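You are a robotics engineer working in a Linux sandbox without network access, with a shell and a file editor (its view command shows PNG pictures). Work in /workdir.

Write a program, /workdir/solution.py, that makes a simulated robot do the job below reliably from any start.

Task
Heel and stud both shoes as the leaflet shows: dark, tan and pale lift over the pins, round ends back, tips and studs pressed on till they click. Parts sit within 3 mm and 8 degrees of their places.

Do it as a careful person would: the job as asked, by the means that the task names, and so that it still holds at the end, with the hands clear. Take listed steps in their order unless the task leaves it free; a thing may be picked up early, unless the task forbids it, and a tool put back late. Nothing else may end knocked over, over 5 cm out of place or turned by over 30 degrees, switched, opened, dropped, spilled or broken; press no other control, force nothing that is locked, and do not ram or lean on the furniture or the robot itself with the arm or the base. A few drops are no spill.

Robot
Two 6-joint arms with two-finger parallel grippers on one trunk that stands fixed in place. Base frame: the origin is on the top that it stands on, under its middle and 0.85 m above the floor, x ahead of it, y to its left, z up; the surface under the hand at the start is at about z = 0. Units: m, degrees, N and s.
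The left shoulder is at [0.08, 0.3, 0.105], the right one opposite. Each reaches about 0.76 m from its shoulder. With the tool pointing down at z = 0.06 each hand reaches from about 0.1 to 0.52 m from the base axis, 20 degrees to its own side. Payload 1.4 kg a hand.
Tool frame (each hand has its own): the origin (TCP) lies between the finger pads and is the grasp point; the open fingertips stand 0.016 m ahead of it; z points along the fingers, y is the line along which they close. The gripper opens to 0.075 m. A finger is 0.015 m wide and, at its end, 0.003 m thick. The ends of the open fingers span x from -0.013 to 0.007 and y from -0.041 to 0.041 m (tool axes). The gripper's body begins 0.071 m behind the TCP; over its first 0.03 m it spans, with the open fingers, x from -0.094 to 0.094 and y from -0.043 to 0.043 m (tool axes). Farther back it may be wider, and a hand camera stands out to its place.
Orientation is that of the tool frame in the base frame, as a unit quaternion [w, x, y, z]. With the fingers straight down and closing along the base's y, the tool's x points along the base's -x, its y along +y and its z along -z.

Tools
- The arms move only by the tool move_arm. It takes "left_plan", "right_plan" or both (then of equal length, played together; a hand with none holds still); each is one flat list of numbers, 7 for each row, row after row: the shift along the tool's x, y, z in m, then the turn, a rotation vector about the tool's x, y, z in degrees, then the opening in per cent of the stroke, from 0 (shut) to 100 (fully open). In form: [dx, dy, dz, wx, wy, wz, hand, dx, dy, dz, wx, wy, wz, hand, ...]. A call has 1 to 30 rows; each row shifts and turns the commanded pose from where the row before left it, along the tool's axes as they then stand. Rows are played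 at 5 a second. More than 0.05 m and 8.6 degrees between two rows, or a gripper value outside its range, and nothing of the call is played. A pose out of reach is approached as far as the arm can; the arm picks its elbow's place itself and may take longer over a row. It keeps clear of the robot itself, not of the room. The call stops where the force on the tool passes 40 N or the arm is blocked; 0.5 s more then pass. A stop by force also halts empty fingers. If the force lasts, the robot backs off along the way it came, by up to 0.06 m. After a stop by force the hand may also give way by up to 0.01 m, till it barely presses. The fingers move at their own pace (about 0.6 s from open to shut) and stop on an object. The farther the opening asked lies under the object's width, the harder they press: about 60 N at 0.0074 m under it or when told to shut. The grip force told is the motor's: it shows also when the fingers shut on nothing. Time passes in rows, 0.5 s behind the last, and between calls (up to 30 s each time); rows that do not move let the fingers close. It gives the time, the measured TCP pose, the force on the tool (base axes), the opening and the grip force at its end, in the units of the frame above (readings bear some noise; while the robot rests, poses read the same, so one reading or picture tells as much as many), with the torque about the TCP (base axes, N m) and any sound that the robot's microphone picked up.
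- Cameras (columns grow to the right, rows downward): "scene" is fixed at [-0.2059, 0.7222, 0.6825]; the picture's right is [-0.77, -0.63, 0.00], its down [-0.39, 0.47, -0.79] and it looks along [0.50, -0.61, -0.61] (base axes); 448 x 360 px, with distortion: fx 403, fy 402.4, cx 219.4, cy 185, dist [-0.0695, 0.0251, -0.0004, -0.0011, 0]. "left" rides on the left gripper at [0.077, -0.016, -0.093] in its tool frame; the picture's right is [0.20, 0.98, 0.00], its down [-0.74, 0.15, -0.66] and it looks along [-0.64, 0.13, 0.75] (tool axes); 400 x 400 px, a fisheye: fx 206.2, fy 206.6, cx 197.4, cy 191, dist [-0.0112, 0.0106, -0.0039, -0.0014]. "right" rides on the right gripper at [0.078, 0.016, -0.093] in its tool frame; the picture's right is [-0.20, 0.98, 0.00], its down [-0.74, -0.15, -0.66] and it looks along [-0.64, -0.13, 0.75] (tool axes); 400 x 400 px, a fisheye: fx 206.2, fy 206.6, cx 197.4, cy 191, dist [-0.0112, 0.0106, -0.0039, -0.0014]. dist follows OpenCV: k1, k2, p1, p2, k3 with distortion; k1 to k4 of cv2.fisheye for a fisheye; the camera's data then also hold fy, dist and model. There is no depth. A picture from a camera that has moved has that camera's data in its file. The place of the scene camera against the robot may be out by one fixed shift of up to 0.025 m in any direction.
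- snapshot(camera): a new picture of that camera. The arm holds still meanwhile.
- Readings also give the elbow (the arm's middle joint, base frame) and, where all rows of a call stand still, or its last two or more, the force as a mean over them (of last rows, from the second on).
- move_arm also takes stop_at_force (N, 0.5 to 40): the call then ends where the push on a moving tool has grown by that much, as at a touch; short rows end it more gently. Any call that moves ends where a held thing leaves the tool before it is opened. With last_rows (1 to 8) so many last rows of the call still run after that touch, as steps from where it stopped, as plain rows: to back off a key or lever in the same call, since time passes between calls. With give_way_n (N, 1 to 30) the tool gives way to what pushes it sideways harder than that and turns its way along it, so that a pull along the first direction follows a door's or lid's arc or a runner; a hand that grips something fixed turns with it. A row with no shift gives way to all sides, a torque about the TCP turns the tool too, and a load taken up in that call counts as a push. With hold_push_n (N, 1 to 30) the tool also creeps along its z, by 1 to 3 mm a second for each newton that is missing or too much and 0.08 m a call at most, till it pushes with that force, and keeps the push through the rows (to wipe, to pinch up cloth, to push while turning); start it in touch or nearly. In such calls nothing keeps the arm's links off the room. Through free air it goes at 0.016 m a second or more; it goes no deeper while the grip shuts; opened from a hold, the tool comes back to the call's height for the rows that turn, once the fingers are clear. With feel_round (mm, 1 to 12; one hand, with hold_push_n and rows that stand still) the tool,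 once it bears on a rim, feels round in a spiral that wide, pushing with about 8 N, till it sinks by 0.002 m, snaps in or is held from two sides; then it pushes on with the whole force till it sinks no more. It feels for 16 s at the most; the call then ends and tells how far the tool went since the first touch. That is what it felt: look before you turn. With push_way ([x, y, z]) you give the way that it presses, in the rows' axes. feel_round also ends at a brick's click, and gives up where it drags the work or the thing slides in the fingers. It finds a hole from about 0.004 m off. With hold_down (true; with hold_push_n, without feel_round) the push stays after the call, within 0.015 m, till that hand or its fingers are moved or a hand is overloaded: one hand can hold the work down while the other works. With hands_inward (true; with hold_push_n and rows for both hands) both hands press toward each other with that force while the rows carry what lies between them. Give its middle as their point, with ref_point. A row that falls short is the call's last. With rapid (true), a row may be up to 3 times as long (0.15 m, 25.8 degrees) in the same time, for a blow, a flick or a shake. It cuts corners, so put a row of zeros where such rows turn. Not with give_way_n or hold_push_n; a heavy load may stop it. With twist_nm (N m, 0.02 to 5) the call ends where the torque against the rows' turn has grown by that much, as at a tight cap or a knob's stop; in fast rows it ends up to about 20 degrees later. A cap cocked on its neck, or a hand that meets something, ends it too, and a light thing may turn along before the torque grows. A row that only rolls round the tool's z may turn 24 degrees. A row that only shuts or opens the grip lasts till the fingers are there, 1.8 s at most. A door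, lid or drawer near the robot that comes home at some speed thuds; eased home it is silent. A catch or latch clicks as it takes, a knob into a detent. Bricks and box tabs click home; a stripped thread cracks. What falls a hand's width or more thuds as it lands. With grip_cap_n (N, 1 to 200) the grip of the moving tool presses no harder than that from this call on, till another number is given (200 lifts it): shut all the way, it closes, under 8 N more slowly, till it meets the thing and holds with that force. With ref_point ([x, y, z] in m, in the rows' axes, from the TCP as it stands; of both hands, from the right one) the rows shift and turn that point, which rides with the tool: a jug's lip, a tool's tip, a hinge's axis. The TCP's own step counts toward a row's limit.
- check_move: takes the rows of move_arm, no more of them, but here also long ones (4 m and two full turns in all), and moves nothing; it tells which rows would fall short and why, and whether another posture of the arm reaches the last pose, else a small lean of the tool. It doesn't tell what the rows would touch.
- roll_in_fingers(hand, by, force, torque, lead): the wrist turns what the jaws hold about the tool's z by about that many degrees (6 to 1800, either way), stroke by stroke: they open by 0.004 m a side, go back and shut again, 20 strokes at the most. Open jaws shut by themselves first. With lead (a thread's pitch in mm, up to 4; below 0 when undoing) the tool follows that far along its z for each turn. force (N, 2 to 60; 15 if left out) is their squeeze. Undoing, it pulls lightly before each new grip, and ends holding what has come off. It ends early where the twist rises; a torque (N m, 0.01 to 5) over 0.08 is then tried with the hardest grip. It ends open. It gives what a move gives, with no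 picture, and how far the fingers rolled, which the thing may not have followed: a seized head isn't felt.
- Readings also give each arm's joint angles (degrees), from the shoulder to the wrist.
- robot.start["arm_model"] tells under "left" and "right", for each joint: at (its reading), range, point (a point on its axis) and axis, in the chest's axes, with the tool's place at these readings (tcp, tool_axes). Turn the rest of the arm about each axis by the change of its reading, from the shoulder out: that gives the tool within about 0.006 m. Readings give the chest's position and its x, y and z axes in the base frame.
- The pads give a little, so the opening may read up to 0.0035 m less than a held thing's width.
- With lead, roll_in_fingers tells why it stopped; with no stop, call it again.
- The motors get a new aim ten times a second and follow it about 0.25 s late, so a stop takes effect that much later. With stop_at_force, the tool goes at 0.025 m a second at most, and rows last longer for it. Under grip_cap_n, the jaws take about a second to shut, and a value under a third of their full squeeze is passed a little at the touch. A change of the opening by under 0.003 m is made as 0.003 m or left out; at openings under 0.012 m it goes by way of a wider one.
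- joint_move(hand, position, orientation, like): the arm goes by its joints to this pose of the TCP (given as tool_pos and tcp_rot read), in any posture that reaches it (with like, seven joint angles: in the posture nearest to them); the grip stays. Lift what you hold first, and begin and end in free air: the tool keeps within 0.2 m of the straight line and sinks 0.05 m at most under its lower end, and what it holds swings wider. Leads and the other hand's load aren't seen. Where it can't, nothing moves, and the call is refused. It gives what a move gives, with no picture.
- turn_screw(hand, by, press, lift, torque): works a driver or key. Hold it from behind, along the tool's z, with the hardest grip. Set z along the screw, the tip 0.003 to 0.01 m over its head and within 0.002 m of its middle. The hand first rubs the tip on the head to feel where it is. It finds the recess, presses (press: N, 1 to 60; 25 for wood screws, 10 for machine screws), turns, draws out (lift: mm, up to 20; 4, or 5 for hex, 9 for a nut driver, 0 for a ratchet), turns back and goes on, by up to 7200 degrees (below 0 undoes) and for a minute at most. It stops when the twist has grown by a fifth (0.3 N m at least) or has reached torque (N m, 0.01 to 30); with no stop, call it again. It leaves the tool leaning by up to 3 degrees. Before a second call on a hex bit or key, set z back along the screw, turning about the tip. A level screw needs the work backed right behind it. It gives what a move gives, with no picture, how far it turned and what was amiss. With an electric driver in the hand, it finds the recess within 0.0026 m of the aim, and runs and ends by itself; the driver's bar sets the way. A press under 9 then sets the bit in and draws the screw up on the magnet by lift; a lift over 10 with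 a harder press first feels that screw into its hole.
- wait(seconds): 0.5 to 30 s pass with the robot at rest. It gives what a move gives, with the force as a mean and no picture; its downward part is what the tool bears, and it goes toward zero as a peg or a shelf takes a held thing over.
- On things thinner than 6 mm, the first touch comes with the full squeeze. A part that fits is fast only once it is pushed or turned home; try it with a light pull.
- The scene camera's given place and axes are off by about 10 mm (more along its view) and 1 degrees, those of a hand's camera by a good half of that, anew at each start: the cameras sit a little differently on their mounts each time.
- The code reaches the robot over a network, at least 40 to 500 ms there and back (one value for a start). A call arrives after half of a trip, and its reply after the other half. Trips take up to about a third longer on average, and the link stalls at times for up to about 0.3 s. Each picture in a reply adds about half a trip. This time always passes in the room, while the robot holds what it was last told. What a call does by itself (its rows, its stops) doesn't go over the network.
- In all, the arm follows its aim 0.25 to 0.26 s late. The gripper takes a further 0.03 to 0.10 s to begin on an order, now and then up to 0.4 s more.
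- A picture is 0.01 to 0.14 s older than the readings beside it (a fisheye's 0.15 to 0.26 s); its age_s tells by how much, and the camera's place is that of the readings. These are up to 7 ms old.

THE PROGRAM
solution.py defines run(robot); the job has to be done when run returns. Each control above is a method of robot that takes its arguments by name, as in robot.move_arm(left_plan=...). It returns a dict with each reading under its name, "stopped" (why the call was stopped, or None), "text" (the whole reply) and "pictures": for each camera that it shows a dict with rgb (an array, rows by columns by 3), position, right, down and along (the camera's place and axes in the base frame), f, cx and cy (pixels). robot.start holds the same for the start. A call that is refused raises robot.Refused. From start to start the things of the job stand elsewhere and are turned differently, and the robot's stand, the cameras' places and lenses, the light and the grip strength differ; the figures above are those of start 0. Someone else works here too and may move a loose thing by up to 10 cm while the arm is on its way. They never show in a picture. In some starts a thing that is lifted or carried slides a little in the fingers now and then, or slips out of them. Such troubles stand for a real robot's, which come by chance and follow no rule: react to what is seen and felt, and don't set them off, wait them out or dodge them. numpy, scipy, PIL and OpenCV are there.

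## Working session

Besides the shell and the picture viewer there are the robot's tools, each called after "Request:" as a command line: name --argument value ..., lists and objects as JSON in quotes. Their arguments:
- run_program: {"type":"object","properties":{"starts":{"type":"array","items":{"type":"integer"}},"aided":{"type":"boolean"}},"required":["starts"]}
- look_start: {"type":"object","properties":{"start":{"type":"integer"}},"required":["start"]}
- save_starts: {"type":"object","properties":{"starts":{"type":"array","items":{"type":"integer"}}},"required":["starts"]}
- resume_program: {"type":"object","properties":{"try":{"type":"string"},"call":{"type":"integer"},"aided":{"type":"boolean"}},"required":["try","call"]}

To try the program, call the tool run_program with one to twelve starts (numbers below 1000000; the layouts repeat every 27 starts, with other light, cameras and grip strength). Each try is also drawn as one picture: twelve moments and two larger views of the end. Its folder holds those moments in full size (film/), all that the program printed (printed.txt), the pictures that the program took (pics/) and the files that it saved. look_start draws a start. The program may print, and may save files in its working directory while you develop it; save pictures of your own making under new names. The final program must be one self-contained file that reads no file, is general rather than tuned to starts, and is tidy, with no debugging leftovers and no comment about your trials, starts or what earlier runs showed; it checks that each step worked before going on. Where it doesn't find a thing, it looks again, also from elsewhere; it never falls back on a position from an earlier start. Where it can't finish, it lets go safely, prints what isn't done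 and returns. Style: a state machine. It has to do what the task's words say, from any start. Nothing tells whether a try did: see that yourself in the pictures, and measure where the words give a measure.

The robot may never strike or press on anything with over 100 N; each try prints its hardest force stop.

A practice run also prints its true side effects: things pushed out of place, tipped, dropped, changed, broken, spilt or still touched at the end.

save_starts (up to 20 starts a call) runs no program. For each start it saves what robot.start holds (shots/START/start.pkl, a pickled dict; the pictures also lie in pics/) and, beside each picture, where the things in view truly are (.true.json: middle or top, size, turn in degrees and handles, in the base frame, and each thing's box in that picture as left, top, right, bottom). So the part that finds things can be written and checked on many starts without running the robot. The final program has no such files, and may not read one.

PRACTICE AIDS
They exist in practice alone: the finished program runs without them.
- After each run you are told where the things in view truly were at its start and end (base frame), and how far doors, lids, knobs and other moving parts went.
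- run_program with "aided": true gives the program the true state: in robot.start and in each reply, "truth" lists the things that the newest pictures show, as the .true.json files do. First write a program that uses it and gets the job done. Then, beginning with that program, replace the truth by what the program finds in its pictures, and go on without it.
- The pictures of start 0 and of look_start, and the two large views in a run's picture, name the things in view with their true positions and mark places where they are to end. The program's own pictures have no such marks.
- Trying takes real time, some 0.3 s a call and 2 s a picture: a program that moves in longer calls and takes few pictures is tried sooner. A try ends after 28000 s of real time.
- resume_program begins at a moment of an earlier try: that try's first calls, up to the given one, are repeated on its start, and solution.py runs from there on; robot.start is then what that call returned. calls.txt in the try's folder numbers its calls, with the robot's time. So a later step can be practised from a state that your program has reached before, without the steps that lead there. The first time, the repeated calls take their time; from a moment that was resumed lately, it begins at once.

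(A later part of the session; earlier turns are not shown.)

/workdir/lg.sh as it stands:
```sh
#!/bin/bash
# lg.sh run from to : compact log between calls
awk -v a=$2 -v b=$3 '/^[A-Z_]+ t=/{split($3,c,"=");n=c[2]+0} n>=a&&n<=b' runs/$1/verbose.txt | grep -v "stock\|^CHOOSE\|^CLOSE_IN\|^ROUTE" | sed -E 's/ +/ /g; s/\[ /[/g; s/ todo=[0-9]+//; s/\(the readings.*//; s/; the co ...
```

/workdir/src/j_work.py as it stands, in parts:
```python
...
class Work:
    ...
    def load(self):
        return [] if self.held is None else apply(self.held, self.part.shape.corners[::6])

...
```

View /workdir/tmp/a.png

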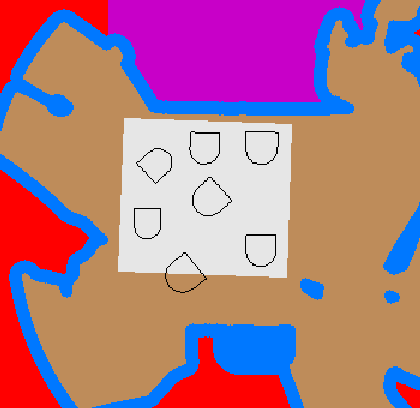

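```bash
cd /workdir && for r in 2 7 8 10 11 12 14; do grep -B7 "^BACK_OFF" runs/023_start$r/verbose.txt | grep "plan\|locate\|BACK" | awk -v r=$r '/plan/{p=$0} /locate/{l=$0} /^BACK/{print r, $3, l}' | sed -E 's/ +/ /g; s/\[ /[/g' | cut -c1-150; done; ./lg.sh 023_start11 519 570 140 | grep -v "^FIT\|^ jack.*#[0-9]*$" | head -36
```

```text
2 call=579 locate True o28 #579 [191.3 -209.4 4.7] off [-1. -2.4 2.7] | err [4.6 2.3 0. ] tilt 180/180
2 call=677 locate True o29 #677 [191.2 -209.3 4.6] off [-2.8 -1.8 3.7] | err [4.3 2.5 -0.1] tilt 180/180
7 call=271 locate True 1.00/47/h0/s0.8 #269 [287.4 400. 12.9] off [0.7 -0. 1.2] | err [0. -0.9 -0.1] tilt 1/0 dyaw -1
7 call=526 locate True o21 #526 [329.4 -145.1 4.6] off [0.5 1.4 4.3] | err [3.5 0.5 -0. ] tilt 180/180
8 call=482 locate True o36 #482 [336.5 -194.6 11.5] off [3.2 0.7 2.8] | err [-2.1 1.5 -0.1] tilt 0/0
8 call=739 locate True o30 #739 [141.4 -265.5 4.6] off [-1.2 -0.2 3.5] | err [1.5 0.2 -0.1] tilt 180/180
10 call=172 locate True 0.84/42/h0/s0.9 #172 [207.8 259.9 11.7] off [-1.5 1.9 2.8] | err [0.5 -6.1 -1.3] tilt 7/0 dyaw 3
10 call=483 locate True o34 #483 [167.8 -170.1 10.4] off [-0.1 1.8 4.3] | err [0.3 1.6 -1.2] tilt 0/0
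10 call=645 locate True o35 #644 [313.4 -409.3 10.1] off [0.6 -0.3 15.1] | err [1.7 1.6 3. ] tilt 150/152
11 call=512 locate True o34 #512 [354.2 -361.7 11.3] off [-3.2 0.8 -2.2] | err [-0.3 3.2 -0.3] tilt 0/0
11 call=518 locate True o34 #517 [252.1 -355.6 19.1] off [-0.7 1.9 54.1] | err [-0.3 3.2 -0.5] tilt 0/0
12 call=492 locate True o33 #492 [158.2 -189.8 10.7] off [-2.3 0.6 3.2] | err [-0. 1.9 -0.9] tilt 0/0
12 call=623 locate True o17 #621 [279.8 -379. 18.3] off [-0.6 -0.6 -0.5] | err [-3.1 8.1 6.8] tilt 0/0
14 call=863 locate True o27 #863 [144.5 -198.1 4.6] off [0.2 -2.4 7.6] | err [1.1 2.3 0.1] tilt 180/180
REACH t=791 call=519
 plan stud [257.6 -257.1 19.5] ['0:354/35', '1:342/35', '1:402/35']
 locate True o35 #523 [257.7 -256.8 19. ] off [-0. -0.6 54.7] | err [-0.6 2.1 -0.6] tilt 0/0
 locate True o34 #525 [258.1 -256.9 18.5] off [0.6 0.3 18.4] | err [-0.1 2. -1.1] tilt 0/0
 settle 18.5 -> 19.4 board -72
 locate True o22 #527 [257.3 -256.5 19.3] off [1.6 0.6 0.4] | err [-0.9 2.2 -0.3] tilt 0/0
GRASP t=802 call=527
 measure True o17 #530 open 16.1 [5.2 0.1 12.9] slant 34
CARRY t=806 call=530
 measure True o15 #533 open 15.9 [5. 0.6 13.1] slant 37
 jack True 0.93/38/h1/s0.7 #533 held at [0.7 2.3 22.4] | err [-1. -2.2 -0.9] tilt 12/14
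 measure True o11 o15 o12 o12 o11 #535 open 15.9 [7.9 0.1 10. ] slant 33
 jack True 0.93/38/h1/s0.4 #535 held at [-1.7 -2. 11.9] | err [-2.2 -6.1 -1.3] tilt 19/16
 measure True o17 #537 open 15.9 [7.5 0. 9.7] slant 36
 jack True 0.93/38/h1/s2.1 #537 held at [0.3 1. 11.3] | err [-1.4 -6.5 -0. ] tilt 11/12
 measure True o14 #541 open 15.9 [7.3 0.1 9.6] slant 37
 jack True 0.95/38/h0/s2.0 #541 held at [-1.5 0. 6.7] | err [-2.5 -6. 0.4] tilt 1/4
 wobble (4, 3) [-0.2 -0.4 0.4]
 measure True o14 #543 open 16.1 [7. 0.2 9.4] slant 38
 jack True 0.97/39/h0/s1.1 #543 held at [-1.7 -0.3 7.3] | err [-1.7 -5.4 1. ] tilt 0/3
 thread False (0, 0) [-1.7 -0.3 7.3] | err [-1.7 -5.4 1. ] tilt 0/3
 measure True o18 #546 open 15.9 [6.9 0.3 9.4] slant 37
 measure True o12 o10 o12 o11 o11 #548 open 15.9 [7.5 -0.5 9.3] slant 38
 jack True 0.93/38/h1/s1.1 #548 held at [1. 0.5 12. ] | err [-1.7 -6.9 -0.3] tilt 14/17
 measure True o16 #552 open 16.9 [7.1 0.2 9.4] slant 37
 jack True 0.93/40/h0/s2.1 #552 held at [-2.5 -3.4 6.4] | err [-2.4 -5.4 0. ] tilt 3/5
 thread False (0, 0) [-2.5 -3.4 6.4] | err [-2.4 -5.4 0. ] tilt 3/5
 measure True o18 #555 open 16.9 [6.6 0.7 9.3] slant 37
 measure True o15 #557 open 16.9 [6.8 0.4 9.2] slant 38
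 jack True 0.93/38/h1/s1.0 #557 held at [-0.3 0.2 10.4] | err [-1.9 -6.2 -0.9] tilt 14/16
 measure True o16 #559 open 16.9 [6.6 0.3 9. ] slant 38
 jack True 0.90/35/h1/s0.4 #559 held at [1.6 3.2 18. ] | err [-2.1 -6.2 -1.2] tilt 14/18
 measure True o13 #561 open 16.9 [6.6 0.2 9. ] slant 38
 jack True 0.90/37/h1/s1.7 #561 held at [-1. 2. 11.8] | err [-1.6 -6.3 -0.5] tilt 14/17
 measure True o14 #565 open 16.9 [6.6 0.2 8.9] slant 38
 jack True 0.97/39/h0/s1.9 #565 held at [-3.1 -0.3 6.7] | err [-2.1 -6.3 0.4] tilt 3/5
```

```bash
cd /workdir && for a in "2 570 579" "8 473 482" "10 474 483" "11 503 512" "12 483 492" "7 517 526" "14 854 863"; do set -- $a; ./lg.sh 023_start$1 $(($2-6)) $3 200 | grep "plan\|locate" | tail -6 | sed -E 's/ locate True //; s/\| err.*//; s/#[0-9]+ \[[^]]*\]//; s/, .*//' | tr '\n' ' '; echo; python3 - $1 $3 <<'E'
import pickle,sys,numpy as np
L=pickle.load(open(f'/workdir/runs/023_start{sys.argv[1]}/log.pkl','rb')); n=int(sys.argv[2])
for k in (n-5,n-3,n-1):
    r=L[k][2]; print('    ',k,r['right_joint angles'],r['right_force'],[l for l in r['text'].split('\n') if 'short' in l or 'row' in l][:1])
E
done | cut -c1-260
```

```text
 plan stud [187.6 -210.6 4.5] ['81:138/-30' o36  off [-7. -1.1 53.3]  o36  off [0.3 -0.8 15.4]  o28  off [-0.9 -2. 3.2]  o28  off [-1.2 -2. 2.9]  o28  off [-1. -2.4 2.7]  
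     574 [79.5, -5.5, 0.0, 146.2, 52.9, 117.1, -50.5] [-1.3, -0.4, 7.3] []
     576 [79.3, -5.5, 0.0, 146.3, 52.8, 117.1, -50.5] [-4.8, 0.2, 10.2] []
     578 [79.5, -5.2, 0.0, 146.2, 52.9, 117.3, -50.5] [-4.9, 1.7, 9.9] []
 plan stud [336.6 -193.7 11.5] ['0:378/35' o32  off [-0.6 -3. 47.6]  o35  off [-2. 0.6 18. ]  o35  off [-0.8 -1.7 -1.6]  o34  off [-0.4 -1.1 -1.7]  o36  off [3.2 0.7 2.8]  
     477 [22.0, -12.1, 0.0, 143.1, 12.9, 92.3, 4.0] [0.8, -0.5, 2.1] []
     479 [21.8, -12.0, 0.0, 143.0, 12.9, 92.0, 4.0] [-2.7, -0.6, -1.0] []
     481 [21.6, -12.2, 0.0, 142.3, 12.9, 91.7, 4.0] [1.3, 1.3, -1.4] []
 plan stud [168.8 -166.5 11.5] ['1:378/35' o33  off [-0.4 4.5 54. ]  o34  off [1.1 -2.4 17. ]  o33  off [-0. -0.2 4.7]  o35  off [-0.1 1.7 4.2]  o34  off [-0.1 1.8 4.3]  
     478 [68.8, -42.8, 0.0, 154.9, 42.4, 117.1, 47.5] [3.1, -3.4, 6.6] []
     480 [68.5, -42.6, 0.0, 155.1, 41.7, 116.4, 46.7] [1.2, -1.6, 12.5] []
     482 [68.5, -42.6, 0.0, 155.1, 41.7, 116.4, 46.7] [2.0, -0.9, 11.3] []
 plan stud [353.9 -362.4 11.5] ['0:342/35' o36  off [0.2 -1.1 52.5]  o34  off [-2. 0.9 16.6]  o35  off [0.4 -0.1 -1. ]  o34  off [-0.7 0.4 -2.4]  o34  off [-3.2 0.8 -2.2]  
     507 [-10.3, -10.3, 0.0, 142.1, 12.9, 94.7, 3.6] [1.2, -0.8, 2.3] []
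     509 [-10.3, -10.4, 0.0, 142.4, 12.6, 94.7, 3.9] [3.6, -0.6, 0.0] []
     511 [-10.3, -10.9, 0.0, 142.7, 13.0, 94.6, 3.8] [0.8, 0.1, 0.1] []
 plan stud [157.7 -190.4 11.5] ['2:366/35' o33  off [-0.7 2.6 55. ]  o34  off [-2.6 0.1 19.4]  o34  off [-1.6 1.1 3.5]  o36  off [-2.2 1.1 3.7]  o33  off [-2.3 0.6 3.2]  
     487 [69.6, -42.9, 0.0, 154.5, 49.6, 120.2, 55.1] [0.8, -2.0, 2.3] ["right hand out of reach, approached as far as the arm can: row 5 (row 5: the arm would meet the robot's body; short by 0.003 m and 0.0 degrees)"]
     489 [69.6, -42.9, 0.0, 154.6, 49.6, 120.2, 55.1] [1.2, -1.4, 2.1] ["right hand out of reach, approached as far as the arm can: row 1 (row 1: the arm would meet the robot's body; short by 0.005 m and 1.0 degrees)"]
     491 [69.4, -42.8, 0.0, 154.6, 49.6, 120.2, 55.1] [0.1, -0.8, 1.1] []
 plan stud [325. -146.9 4.5] ['103:282/-30' o35  off [-4.2 -2.5 53.4]  o36  off [0.8 1.6 17.9]  o22  off [0.7 1.5 4.7]  o23  off [0.7 1.3 4.5]  o21  off [0.5 1.4 4.3]  
     521 [6.5, 18.5, 0.0, 120.0, 48.1, 61.0, 80.6] [-0.9, -0.4, 5.1] []
     523 [6.5, 18.5, 0.0, 120.0, 48.1, 61.0, 80.5] [0.7, 1.5, 9.1] []
     525 [6.5, 18.5, 0.0, 120.1, 48.1, 61.1, 80.5] [3.5, 0.9, 8.9] []
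 plan stud [145.7 -196.4 4.5] ['80:138/-30' o36  off [0.1 2. 54.2]  o36  off [0.3 -0.1 16.8]  o27  off [0.4 0.4 7.4]  o31  off [0.5 -0.8 7. ]  o27  off [0.2 -2.4 7.6]  
     858 [92.3, -2.4, 0.0, 142.4, 60.0, 111.5, -40.3] [0.6, 0.3, 1.8] ["right hand out of reach, approached as far as the arm can: row 4 (row 4: the arm would meet the robot's body; short by 0.003 m and 0.0 degrees)"]
     860 [92.3, -2.4, 0.0, 142.6, 60.0, 111.5, -40.3] [-0.3, 0.8, 1.2] []
     862 [92.4, -2.6, 0.0, 142.8, 60.2, 111.5, -40.4] [0.7, 1.7, -0.1] []
```

```bash
cd /workdir && ./lg.sh 023_start2 755 812 170 | grep -v "^SEARCH" | head -32; grep "stock" runs/023_start2/verbose.txt | tail -32 | head -14 | cut -c1-150; ./lg.sh 023_start10 638 660 150 | head -14
```

```text
VERIFY t=956 call=757
 jack True 0.85/47/h1/s2.0 #758
 in_place True o36 #758 | err [2.1 1.8 -1.4] tilt 0/0
TAP t=956 call=758
 jack True 0.84/41/h1/s1.7 #761
 HEARD snap call 764
 press (30,) [-0.9 0.2 -1.9 -0.3 0.4 0.3] [4.0, 2.1, 24.3]
VERIFY t=967 call=766
 jack True 0.84/42/h1/s1.7 #767
 in_place True o36 #767 | err [2.1 0.8 -0.4] tilt 0/0
ADVANCE t=967 call=767
REACH t=993 call=785
 plan stud [310.8 -406.1 7.7] ['113:92/5', '114:92/-15', '120:440/5']
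 locate True o27 #789 [310.4 -405.6 9. ] off [-1.6 -0.7 51.9] | err [5.3 -0.6 -3.8] tilt 42/161
RETHINK t=999 call=789
REACH t=999 call=789
 plan stud [310.4 -405.6 9. ] ['5:89/-7', '6:89/-15', '13:101/-7']
 STOPPED move_arm stopped in row 8 (right hand): the force on the tool passed its limit at 40 N 
RECOVER t=1002 call=791
REACH t=1004 call=793
 plan stud [310.4 -405.6 9. ] ['23:89/-15', '29:77/-15', '30:101/-15']
 STOPPED move_arm stopped in row 5 (right hand): the force on the tool passed its limit at 40 N 
RECOVER t=1007 call=795
REACH t=1009 call=797
 plan stud [310.4 -405.6 9. ] ['43:101/-7']
 STOPPED move_arm stopped in row 5 (right hand): the force on the tool passed its limit at 40 N 
RECOVER t=1011 call=799
REACH t=1014 call=801
 plan stud [310.4 -405.6 9. ] ['53:77/-15', '57:89/-30']
 STOPPED move_arm stopped in row 4 (right hand): the force on the tool passed its limit at 40 N 
RECOVER t=1016 call=803
REACH t=1018 call=805
   stock #628 st(505,-307|90)x1 st(310,-406|156)x3 st(509,-200|90)x1 st(85,-381|42)x1 st(191,-209|180)x3 st(585,-206|42)x1 st(407,-331|42)x3
   stock #669 st(505,-307|90)x1 st(310,-406|156)x3 st(509,-200|90)x1 st(85,-381|42)x2 st(191,-209|180)x3 st(585,-206|42)x1 st(83,-208|61)x1
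   stock #682 st(505,-307|90)x1 st(310,-406|156)x3 st(509,-200|90)x1 st(85,-381|42)x2 st(585,-206|42)x1 st(83,-208|61)x1 st(191,-209|180)x3
   stock #706 st(505,-307|90)x1 st(310,-406|156)x3 st(509,-200|90)x1 st(85,-381|42)x2 st(585,-206|42)x1 st(168,-142|90)x3
   stock #729 st(505,-307|90)x1 st(310,-406|156)x3 st(509,-200|90)x1 st(85,-381|42)x2 st(585,-206|42)x1 st(170,-142|42)x3
   stock #770 st(509,-304|90)x2 st(310,-406|156)x2 st(509,-200|90)x1 st(85,-381|42)x2 st(585,-206|42)x1
   stock #773 st(509,-304|90)x2 st(310,-405|156)x3 st(509,-200|90)x2 st(85,-381|42)x2 st(585,-206|42)x1
   stock #776 st(509,-304|90)x2 st(311,-406|157)x3 st(509,-200|90)x2 st(85,-381|42)x2 st(585,-206|42)x1
   stock #779 st(509,-304|90)x2 st(311,-406|157)x3 st(509,-200|90)x2 st(85,-381|42)x2 st(585,-206|42)x1
   stock #782 st(509,-304|90)x2 st(311,-406|157)x2 st(509,-200|90)x2 st(85,-381|42)x2 st(585,-206|42)x1
   stock #785 st(509,-304|90)x1 st(311,-406|157)x2 st(506,-199|90)x3 st(85,-381|42)x2 st(585,-206|42)x1
   stock #789 st(509,-304|90)x1 st(310,-406|42)x3 st(506,-199|90)x3 st(85,-381|42)x2 st(585,-206|42)x1
   stock #809 st(509,-304|90)x1 st(506,-199|90)x3 st(85,-381|42)x2 st(585,-206|42)x1 st(310,-406|42)x3
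   stock #813 st(509,-304|90)x1 st(506,-199|90)x2 st(85,-381|42)x2 st(310,-405|180)x3
REACH t=1076 call=638
 plan stud [312.2 -409.5 8.5] ['122:91/-30', '149:283/35', '152:439/-30']
 locate True o33 #642 [313.4 -409.7 8.5] off [-3.1 -0.4 52.8] | err [1.6 1.2 1.3] tilt 150/152
 locate True o35 #644 [313.4 -409.3 10.1] off [0.6 -0.3 15.1] | err [1.7 1.6 3. ] tilt 150/152
 settle 10.1 -> 8.4 board 36
BACK_OFF t=1088 call=645
REACH t=1090 call=646
 plan stud [313.5 -409.1 8.4] ['146:87/-30', '163:99/-30', '166:279/35']
 locate True o35 #650 [313.2 -409.2 8.4] off [0.9 -0.4 54.9] | err [1.5 1.7 1.3] tilt 150/152
 locate True o36 #652 [313.3 -409.1 8.5] off [0.1 0.7 17. ] | err [1.5 1.9 1.3] tilt 149/152
 settle 8.5 -> 8.5 board 36
 locate True o22 #654 [313.4 -409.3 8.5] off [-0.5 -0.1 2.6] | err [1.6 1.7 1.3] tilt 149/152
 locate True o19 #656 [313.5 -409.4 8.5] off [-0.6 -0.1 2.5] | err [1.6 1.6 1.3] tilt 149/152
 locate True o19 #658 [313.5 -409.5 8.5] off [-0.6 0.1 2.4] | err [1.6 1.5 1.3] tilt 149/152
```

```bash
cd /workdir && wc -l src/*
```

```text
    98 src/a_geometry.py
   100 src/b_chain.py
   144 src/c_view.py
   159 src/d_shapes.py
   106 src/e_align.py
   107 src/f_belief.py
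   205 src/g_find.py
   182 src/h_arm.py
   234 src/i_bench.py
   484 src/j_work.py
   344 src/k_job.py
  2163 total
```

```bash
cd /workdir && cat src/k_job.py
```

```text
# ---------------------------------------------------------------------------- the job

class Job:
    """The state machine.  Each state is a method that returns the next one."""
    JACK_VIEWS = [([250, 120, 215], -60, 35), ([215, 170, 188], -100, 27), ([205, 70, 212], -15, 34),
                  ([300, 150, 215], -70, 35), ([180, 120, 215], -50, 30)]
    TABLE_VIEWS = [([385, 290, 140], 0, 3), ([290, 300, 145], 50, 3), ([230, 370, 145], 18, 2),
                   ([230, 215, 145], -26, 2), ([290, 300, 145], -50, 3), ([400, 230, 165], -40, 10),
                   ([330, 420, 145], 25, 3), ([170, 470, 145], 57, 3)]
    PARKING = ([300, 320, 150], 0, 15)
    MISSES = [(0, 0), (0, 0), (1.5, 0), (-1.5, 0), (0, 1.5), (0, -1.5), (2.8, 0), (-2.8, 0)]
    MOST_GRIPS, MOST_STOPS, MOST_TIME = 12, 15, 3600

    def __init__(self, robot):
        self.jack = Jack()
        self.todo = self.jack.places()
        self.heels, self.studs = HeelWork(robot, 'left', self.jack), StudWork(robot, 'right', self.jack)
        self.work = self.heels
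        self.grip, self.stop, self.doubts = None, None, []
        self.grips = self.searches = self.misses = self.taps = self.clicks = self.stops = 0

    @property
    def arm(self):
        return self.work.arm

    @property
    def bench(self):
        return self.work.bench

    @property
    def shape(self):
        return self.todo[0][0]

    @property
    def fast(self):
        """Whether the part at the next place has clicked, or needs no click."""
        return self.arm.clicks > self.clicks or self.shape not in (TIP, STUD)

    def run(self):
        state = self.calibrate
        while state:
            try:
                state = state()
            except (Stopped, self.arm.robot.Refused) as stop:
                self.stop, self.stops = stop, self.stops + 1
                state = self.recover if self.stops < self.MOST_STOPS + 3 else None
        self.report()

    def calibrate(self):
        """Find the jack, and with it how the arm and its camera differ from their readings."""
        work, arm = self.work, self.arm
        work.sight(None, Fingers(arm.opening), arm.look(), 0.5)
        good = 0
        for view_pose in self.JACK_VIEWS:
            self.bench.travel(work.pose(*view_pose))
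            view = arm.look()
            if work.see_jack(view) if good else work.find_jack(view):
                good += 1
                self.bench.ground.add(view)
            if good == 3:
                return self.survey
        return self.survey if good >= 2 else self.give_up

    def survey(self):
        """Map the arm's side of the table and list the loose parts there."""
        self.work.part = None
        for view_pose in self.TABLE_VIEWS[3::-1]:
            self.look_from(view_pose)
        return self.choose

    def look_from(self, view_pose):
        """Take stock from a pose, or from as near to it as there is room."""
        poses = [shifted(self.work.pose(*view_pose), [0, self.arm.chain.sign * out, up])
                 for out, up in ((0, 0), (15, 0), (30, 5), (45, 10), (60, 10), (0, 20), (-30, 10))]
        costs = [np.maximum(10 - self.bench.gaps(self.arm.belief.joints(T), Hand.STROKE).min(), 0) for T in poses]
        if min(costs) > 12:
            return
        self.bench.travel(poses[np.argmin(costs)], Hand.STROKE)
        view = self.arm.look()
        self.bench.ground.add(view)
        self.bench.ground.rebuild(self.bench.parts)
        self.work.take_stock(view)
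        self.bench.ground.rebuild(self.bench.parts)

    def search(self):
        """No part for the next place is known: look from elsewhere."""
        views = self.TABLE_VIEWS + self.JACK_VIEWS
        if self.searches >= 2 * len(views):
            return self.give_up
        self.look_from(views[self.searches % len(views)])
        self.searches += 1
        return self.choose

    def choose(self):
        """Pick the part for the next place that is easiest to take."""
        work = self.work
        work.part = None
        if self.grips >= self.MOST_GRIPS or self.stops >= self.MOST_STOPS or self.arm.clock > self.MOST_TIME:
            return self.give_up
        work.prepare(self.todo[0][1])
        looked_around, ranked = self.searches >= len(self.TABLE_VIEWS), []
        for part in self.bench.parts:
            if part.shape is self.shape and part.failures < 5 and (part.plain or looked_around):
                doubt = 40 * part.failures + 60 * (part.seen < 2) + 200 * (not part.plain)
                ranked += [(cost + doubt, part) for cost, _ in work.plan(part, False)[:1]]
        if not ranked:
            return self.search
        work.part = min(ranked, key=lambda pair: pair[0])[1]
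        return self.reach

    def reach(self):
        """Settle on a grip, go over the part and look whether it is still as known."""
        work, arm, part = self.work, self.arm, self.work.part
        self.grip = None
        for _, grip in work.plan(part)[:8]:
            T, held = work.grip_pose(part, grip)
            if arm.allows([shifted(T, 55 * UP), T]):
                self.grip = grip
                break
        if self.grip is None:
            part.failures += 2
            return self.choose
        self.bench.travel(shifted(T, 55 * UP), work.opening(part.shape, held))
        view = arm.look()
        work.take_stock(view)
        work.track(part)
        if not work.locate(part, view):
            return self.forget
        self.bench.enter(part)
        return self.close_in if self.grip_suits(held) else self.rethink

    def grip_suits(self, planned):
        work, part = self.work, self.work.part
        T, held = work.grip_pose(part, self.grip)
        turn = (inv(T) @ part.T)[:3, 2]
        return (angle(turn, planned[:3, 2]) < 20 and angle(held[:3, 2], planned[:3, 2]) < 9
                and work.grip_cost(part, self.grip)[0] < work.HARD)

    def rethink(self):
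        """The part lies otherwise than was thought."""
        self.work.part.failures += 0.7
        return self.choose

    def forget(self):
        """The part is not where it was: drop it from the list."""
        self.bench.parts = [part for part in self.bench.parts if part is not self.work.part]
        return self.choose

    def close_in(self):
        """Come down on the part in steps, correcting by a picture after each."""
        work, arm, part = self.work, self.arm, self.work.part
        planned = work.grip_pose(part, self.grip)[1]
        for height, pace in ((18, 10), (0, 4), (0, 2), (0, 2)):
            T = shifted(work.grip_pose(part, self.grip)[0], height * UP)
            arm.steer(T, pace)
            if length((arm.tool - T)[:3, 3]) > 9:
                return self.back_off
            found = work.locate(part, arm.look())
            if height and not found:
                return self.forget
            if not self.grip_suits(planned):
                arm.rise(30)
                return self.rethink
            if height:
                work.settle(part)
            off = difference(arm.tool, work.grip_pose(part, self.grip)[0])
            if not height and (not found or abs(off[2]) < 0.9 and length(off[:2]) < 1.8):
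                break
        return self.grasp if length(off[:3]) < 3.5 + part.failures else self.back_off

    def back_off(self):
        """This grip does not work: something is in the hand's way, or the fingers shut on nothing."""
        part = self.work.part
        part.failures += 1
        part.bad_grips.append(self.grip)
        self.arm.rise(30)
        return self.choose

    def grasp(self):
        """Shut the fingers, lift the part and check that it came along."""
        work, arm, part = self.work, self.arm, self.work.part
        self.grips += 1
        held = inv(arm.tool) @ part.T
        work.held = pose(work.grip_pose(part, self.grip)[1][:3, :3], held[:3, 3])
        work.held[1, 3] -= apply(work.held, part.shape.middle)[1]
        work.tracked = None
        arm.fingers(0, grip_cap_n=work.SQUEEZE)
        if not work.grips_part():
            arm.fingers(work.opening(part.shape, work.held))
            work.held, part.evidence = None, 0
            return self.back_off
        self.bench.strike(part)
        arm.rise(30, 8)
        return self.route

    def route(self):
        """Decide, from how the part sits in the fingers, whether it can be fitted so."""
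        work = self.work
        if not work.measure(self.arm.look()):
            return self.lose
        if self.stops >= self.MOST_STOPS:
            return self.turn
        return self.carry if work.ready(work.held) else self.turn

    def turn(self):
        """Lay the part down so that the next grip is a better one."""
        work, arm, part = self.work, self.arm, self.work.part
        ways = (way for way in work.ways_down(part, work.held)[:10] if arm.allows([shifted(way[1], 25 * UP), way[1]]))
        _, T, settled = next(ways, (0, part.T @ inv(work.held), part.T))
        self.bench.travel(shifted(T, 25 * UP), load=work.load())
        if not work.measure(arm.look()):
            return self.lose
        arm.steer(shifted(T, UP * (work.bottom(part.shape, settled) - work.bottom(part.shape, T @ work.held) - 2)), 4)
        settled = shifted(settled, (arm.tool @ work.held - settled)[:3, 3] * [1, 1, 0])
        arm.fingers(work.opening(part.shape, work.held))
        work.lay(part, settled)
        arm.rise(30, 10)
        work.track(part)
        work.locate(part, arm.look())
        return self.choose

    def carry(self):
        work = self.work
        self.bench.travel(work.hover(16) @ inv(work.held), load=work.load())
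        self.misses, self.taps, self.clicks = 0, 0, self.arm.clicks
        return self.fit if work.check() else self.route

    def fit(self):
        """Get the part onto its pins or into its hole, aiming a little differently after a miss."""
        work, arm = self.work, self.arm
        went_on = work.thread(self.MISSES[self.misses])
        if not work.grips_part():
            return self.lose
        if went_on or arm.clicks > self.clicks:
            return self.seat
        self.misses += 1
        arm.rise(max((work.hover(14) - arm.tool @ work.held)[2, 3], 0), 6)
        arm.anchor()
        if not work.measure(arm.look()):
            return self.lose
        return self.fit if self.misses < len(self.MISSES) and work.ready(work.held, 3) else self.turn

    def seat(self):
        """Press a tip or stud home, and let go."""
        work, arm = self.work, self.arm
        if not self.fast:
            arm.press(work.held[:3, 3], 27)
        arm.fingers(work.width(self.shape, work.held) + 9)
        work.held = None
        arm.rise(25, 8)
        return self.verify

    def verify(self):
        """Check by a picture that the part is in its place, and by its click that it is fast."""
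        work, arm = self.work, self.arm
        view = arm.look()
        work.see_jack(view)
        there = work.in_place(view)
        if there and self.fast:
            return self.advance
        if there and self.taps < 3:
            return self.tap
        if there or arm.clicks > self.clicks:
            self.doubts.append(self.name(self.todo[0]))
            return self.advance
        return self.survey

    def tap(self):
        """Press on the part with the shut fingertips."""
        work, arm = self.work, self.arm
        self.taps += 1
        top, heading, lean = work.tap_pose()
        at = Hand.CORNERS[0] - X
        arm.steer(tool_pose(top + 16 * UP, heading, lean, at), 10, 0)
        arm.anchor()
        work.see_jack(arm.look())
        arm.steer(tool_pose(work.tap_pose()[0] - 3 * UP, heading, lean, at), 3)
        arm.press(at, 28 + 2 * self.taps)
        arm.rise(28, 8, 30)
        return self.verify

    def advance(self):
        """Go on to the next place, with the other arm when the heels are done."""
        self.jack.fitted.append(self.todo.pop(0))
        self.grips = self.searches = 0
        self.clicks, self.work.part = self.arm.clicks, None
        if self.todo and (self.shape is not STUD or self.work is self.studs):
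            return self.choose
        self.park()
        if not self.todo:
            return None
        self.work, self.clicks = self.studs, self.studs.arm.clicks
        return self.calibrate

    def lose(self):
        """The part has left the fingers.  Near its place it may have gone in all the same."""
        work, arm = self.work, self.arm
        opening, work.held = work.width(self.shape, work.held) + 9, None
        near = length((arm.tool - work.target)[:3, 3]) < 70
        arm.fingers(opening)
        arm.rise(20, 8)
        return self.verify if near else self.survey

    def recover(self):
        """A move was stopped: get clear, and go on from what the fingers hold."""
        work, arm = self.work, self.arm
        if isinstance(self.stop, Stopped) and self.stop.struck:
            arm.retreat(40)
        arm.anchor()
        if work.held is not None:
            return self.route if work.grips_part() else self.lose
        if self.stops >= self.MOST_STOPS or not self.todo:
            return self.give_up
        if work.part in self.bench.parts:
            work.part.failures += 1
            work.part.bad_grips += [self.grip] * (self.grip is not None)
        elif work.part is not None:
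            return self.verify
        return self.calibrate if self.bench.to_jack is None else self.choose

    def give_up(self):
        self.park()

    def park(self):
        self.bench.travel(self.work.pose(*self.PARKING), Hand.STROKE)

    @staticmethod
    def name(item):
        shape, place = item
        return f"{shape.name} on the {'left' if place[1, 3] > 0 else 'right'} shoe"

    def report(self):
        if self.doubts:
            print('Not confirmed:', ', '.join(self.doubts))
        if self.todo:
            print('Not done:', ', '.join(self.name(item) for item in self.todo))
        if not self.todo and not self.doubts:
            print('Both shoes are heeled and studded.')


def run(robot):
    Job(robot).run()
```

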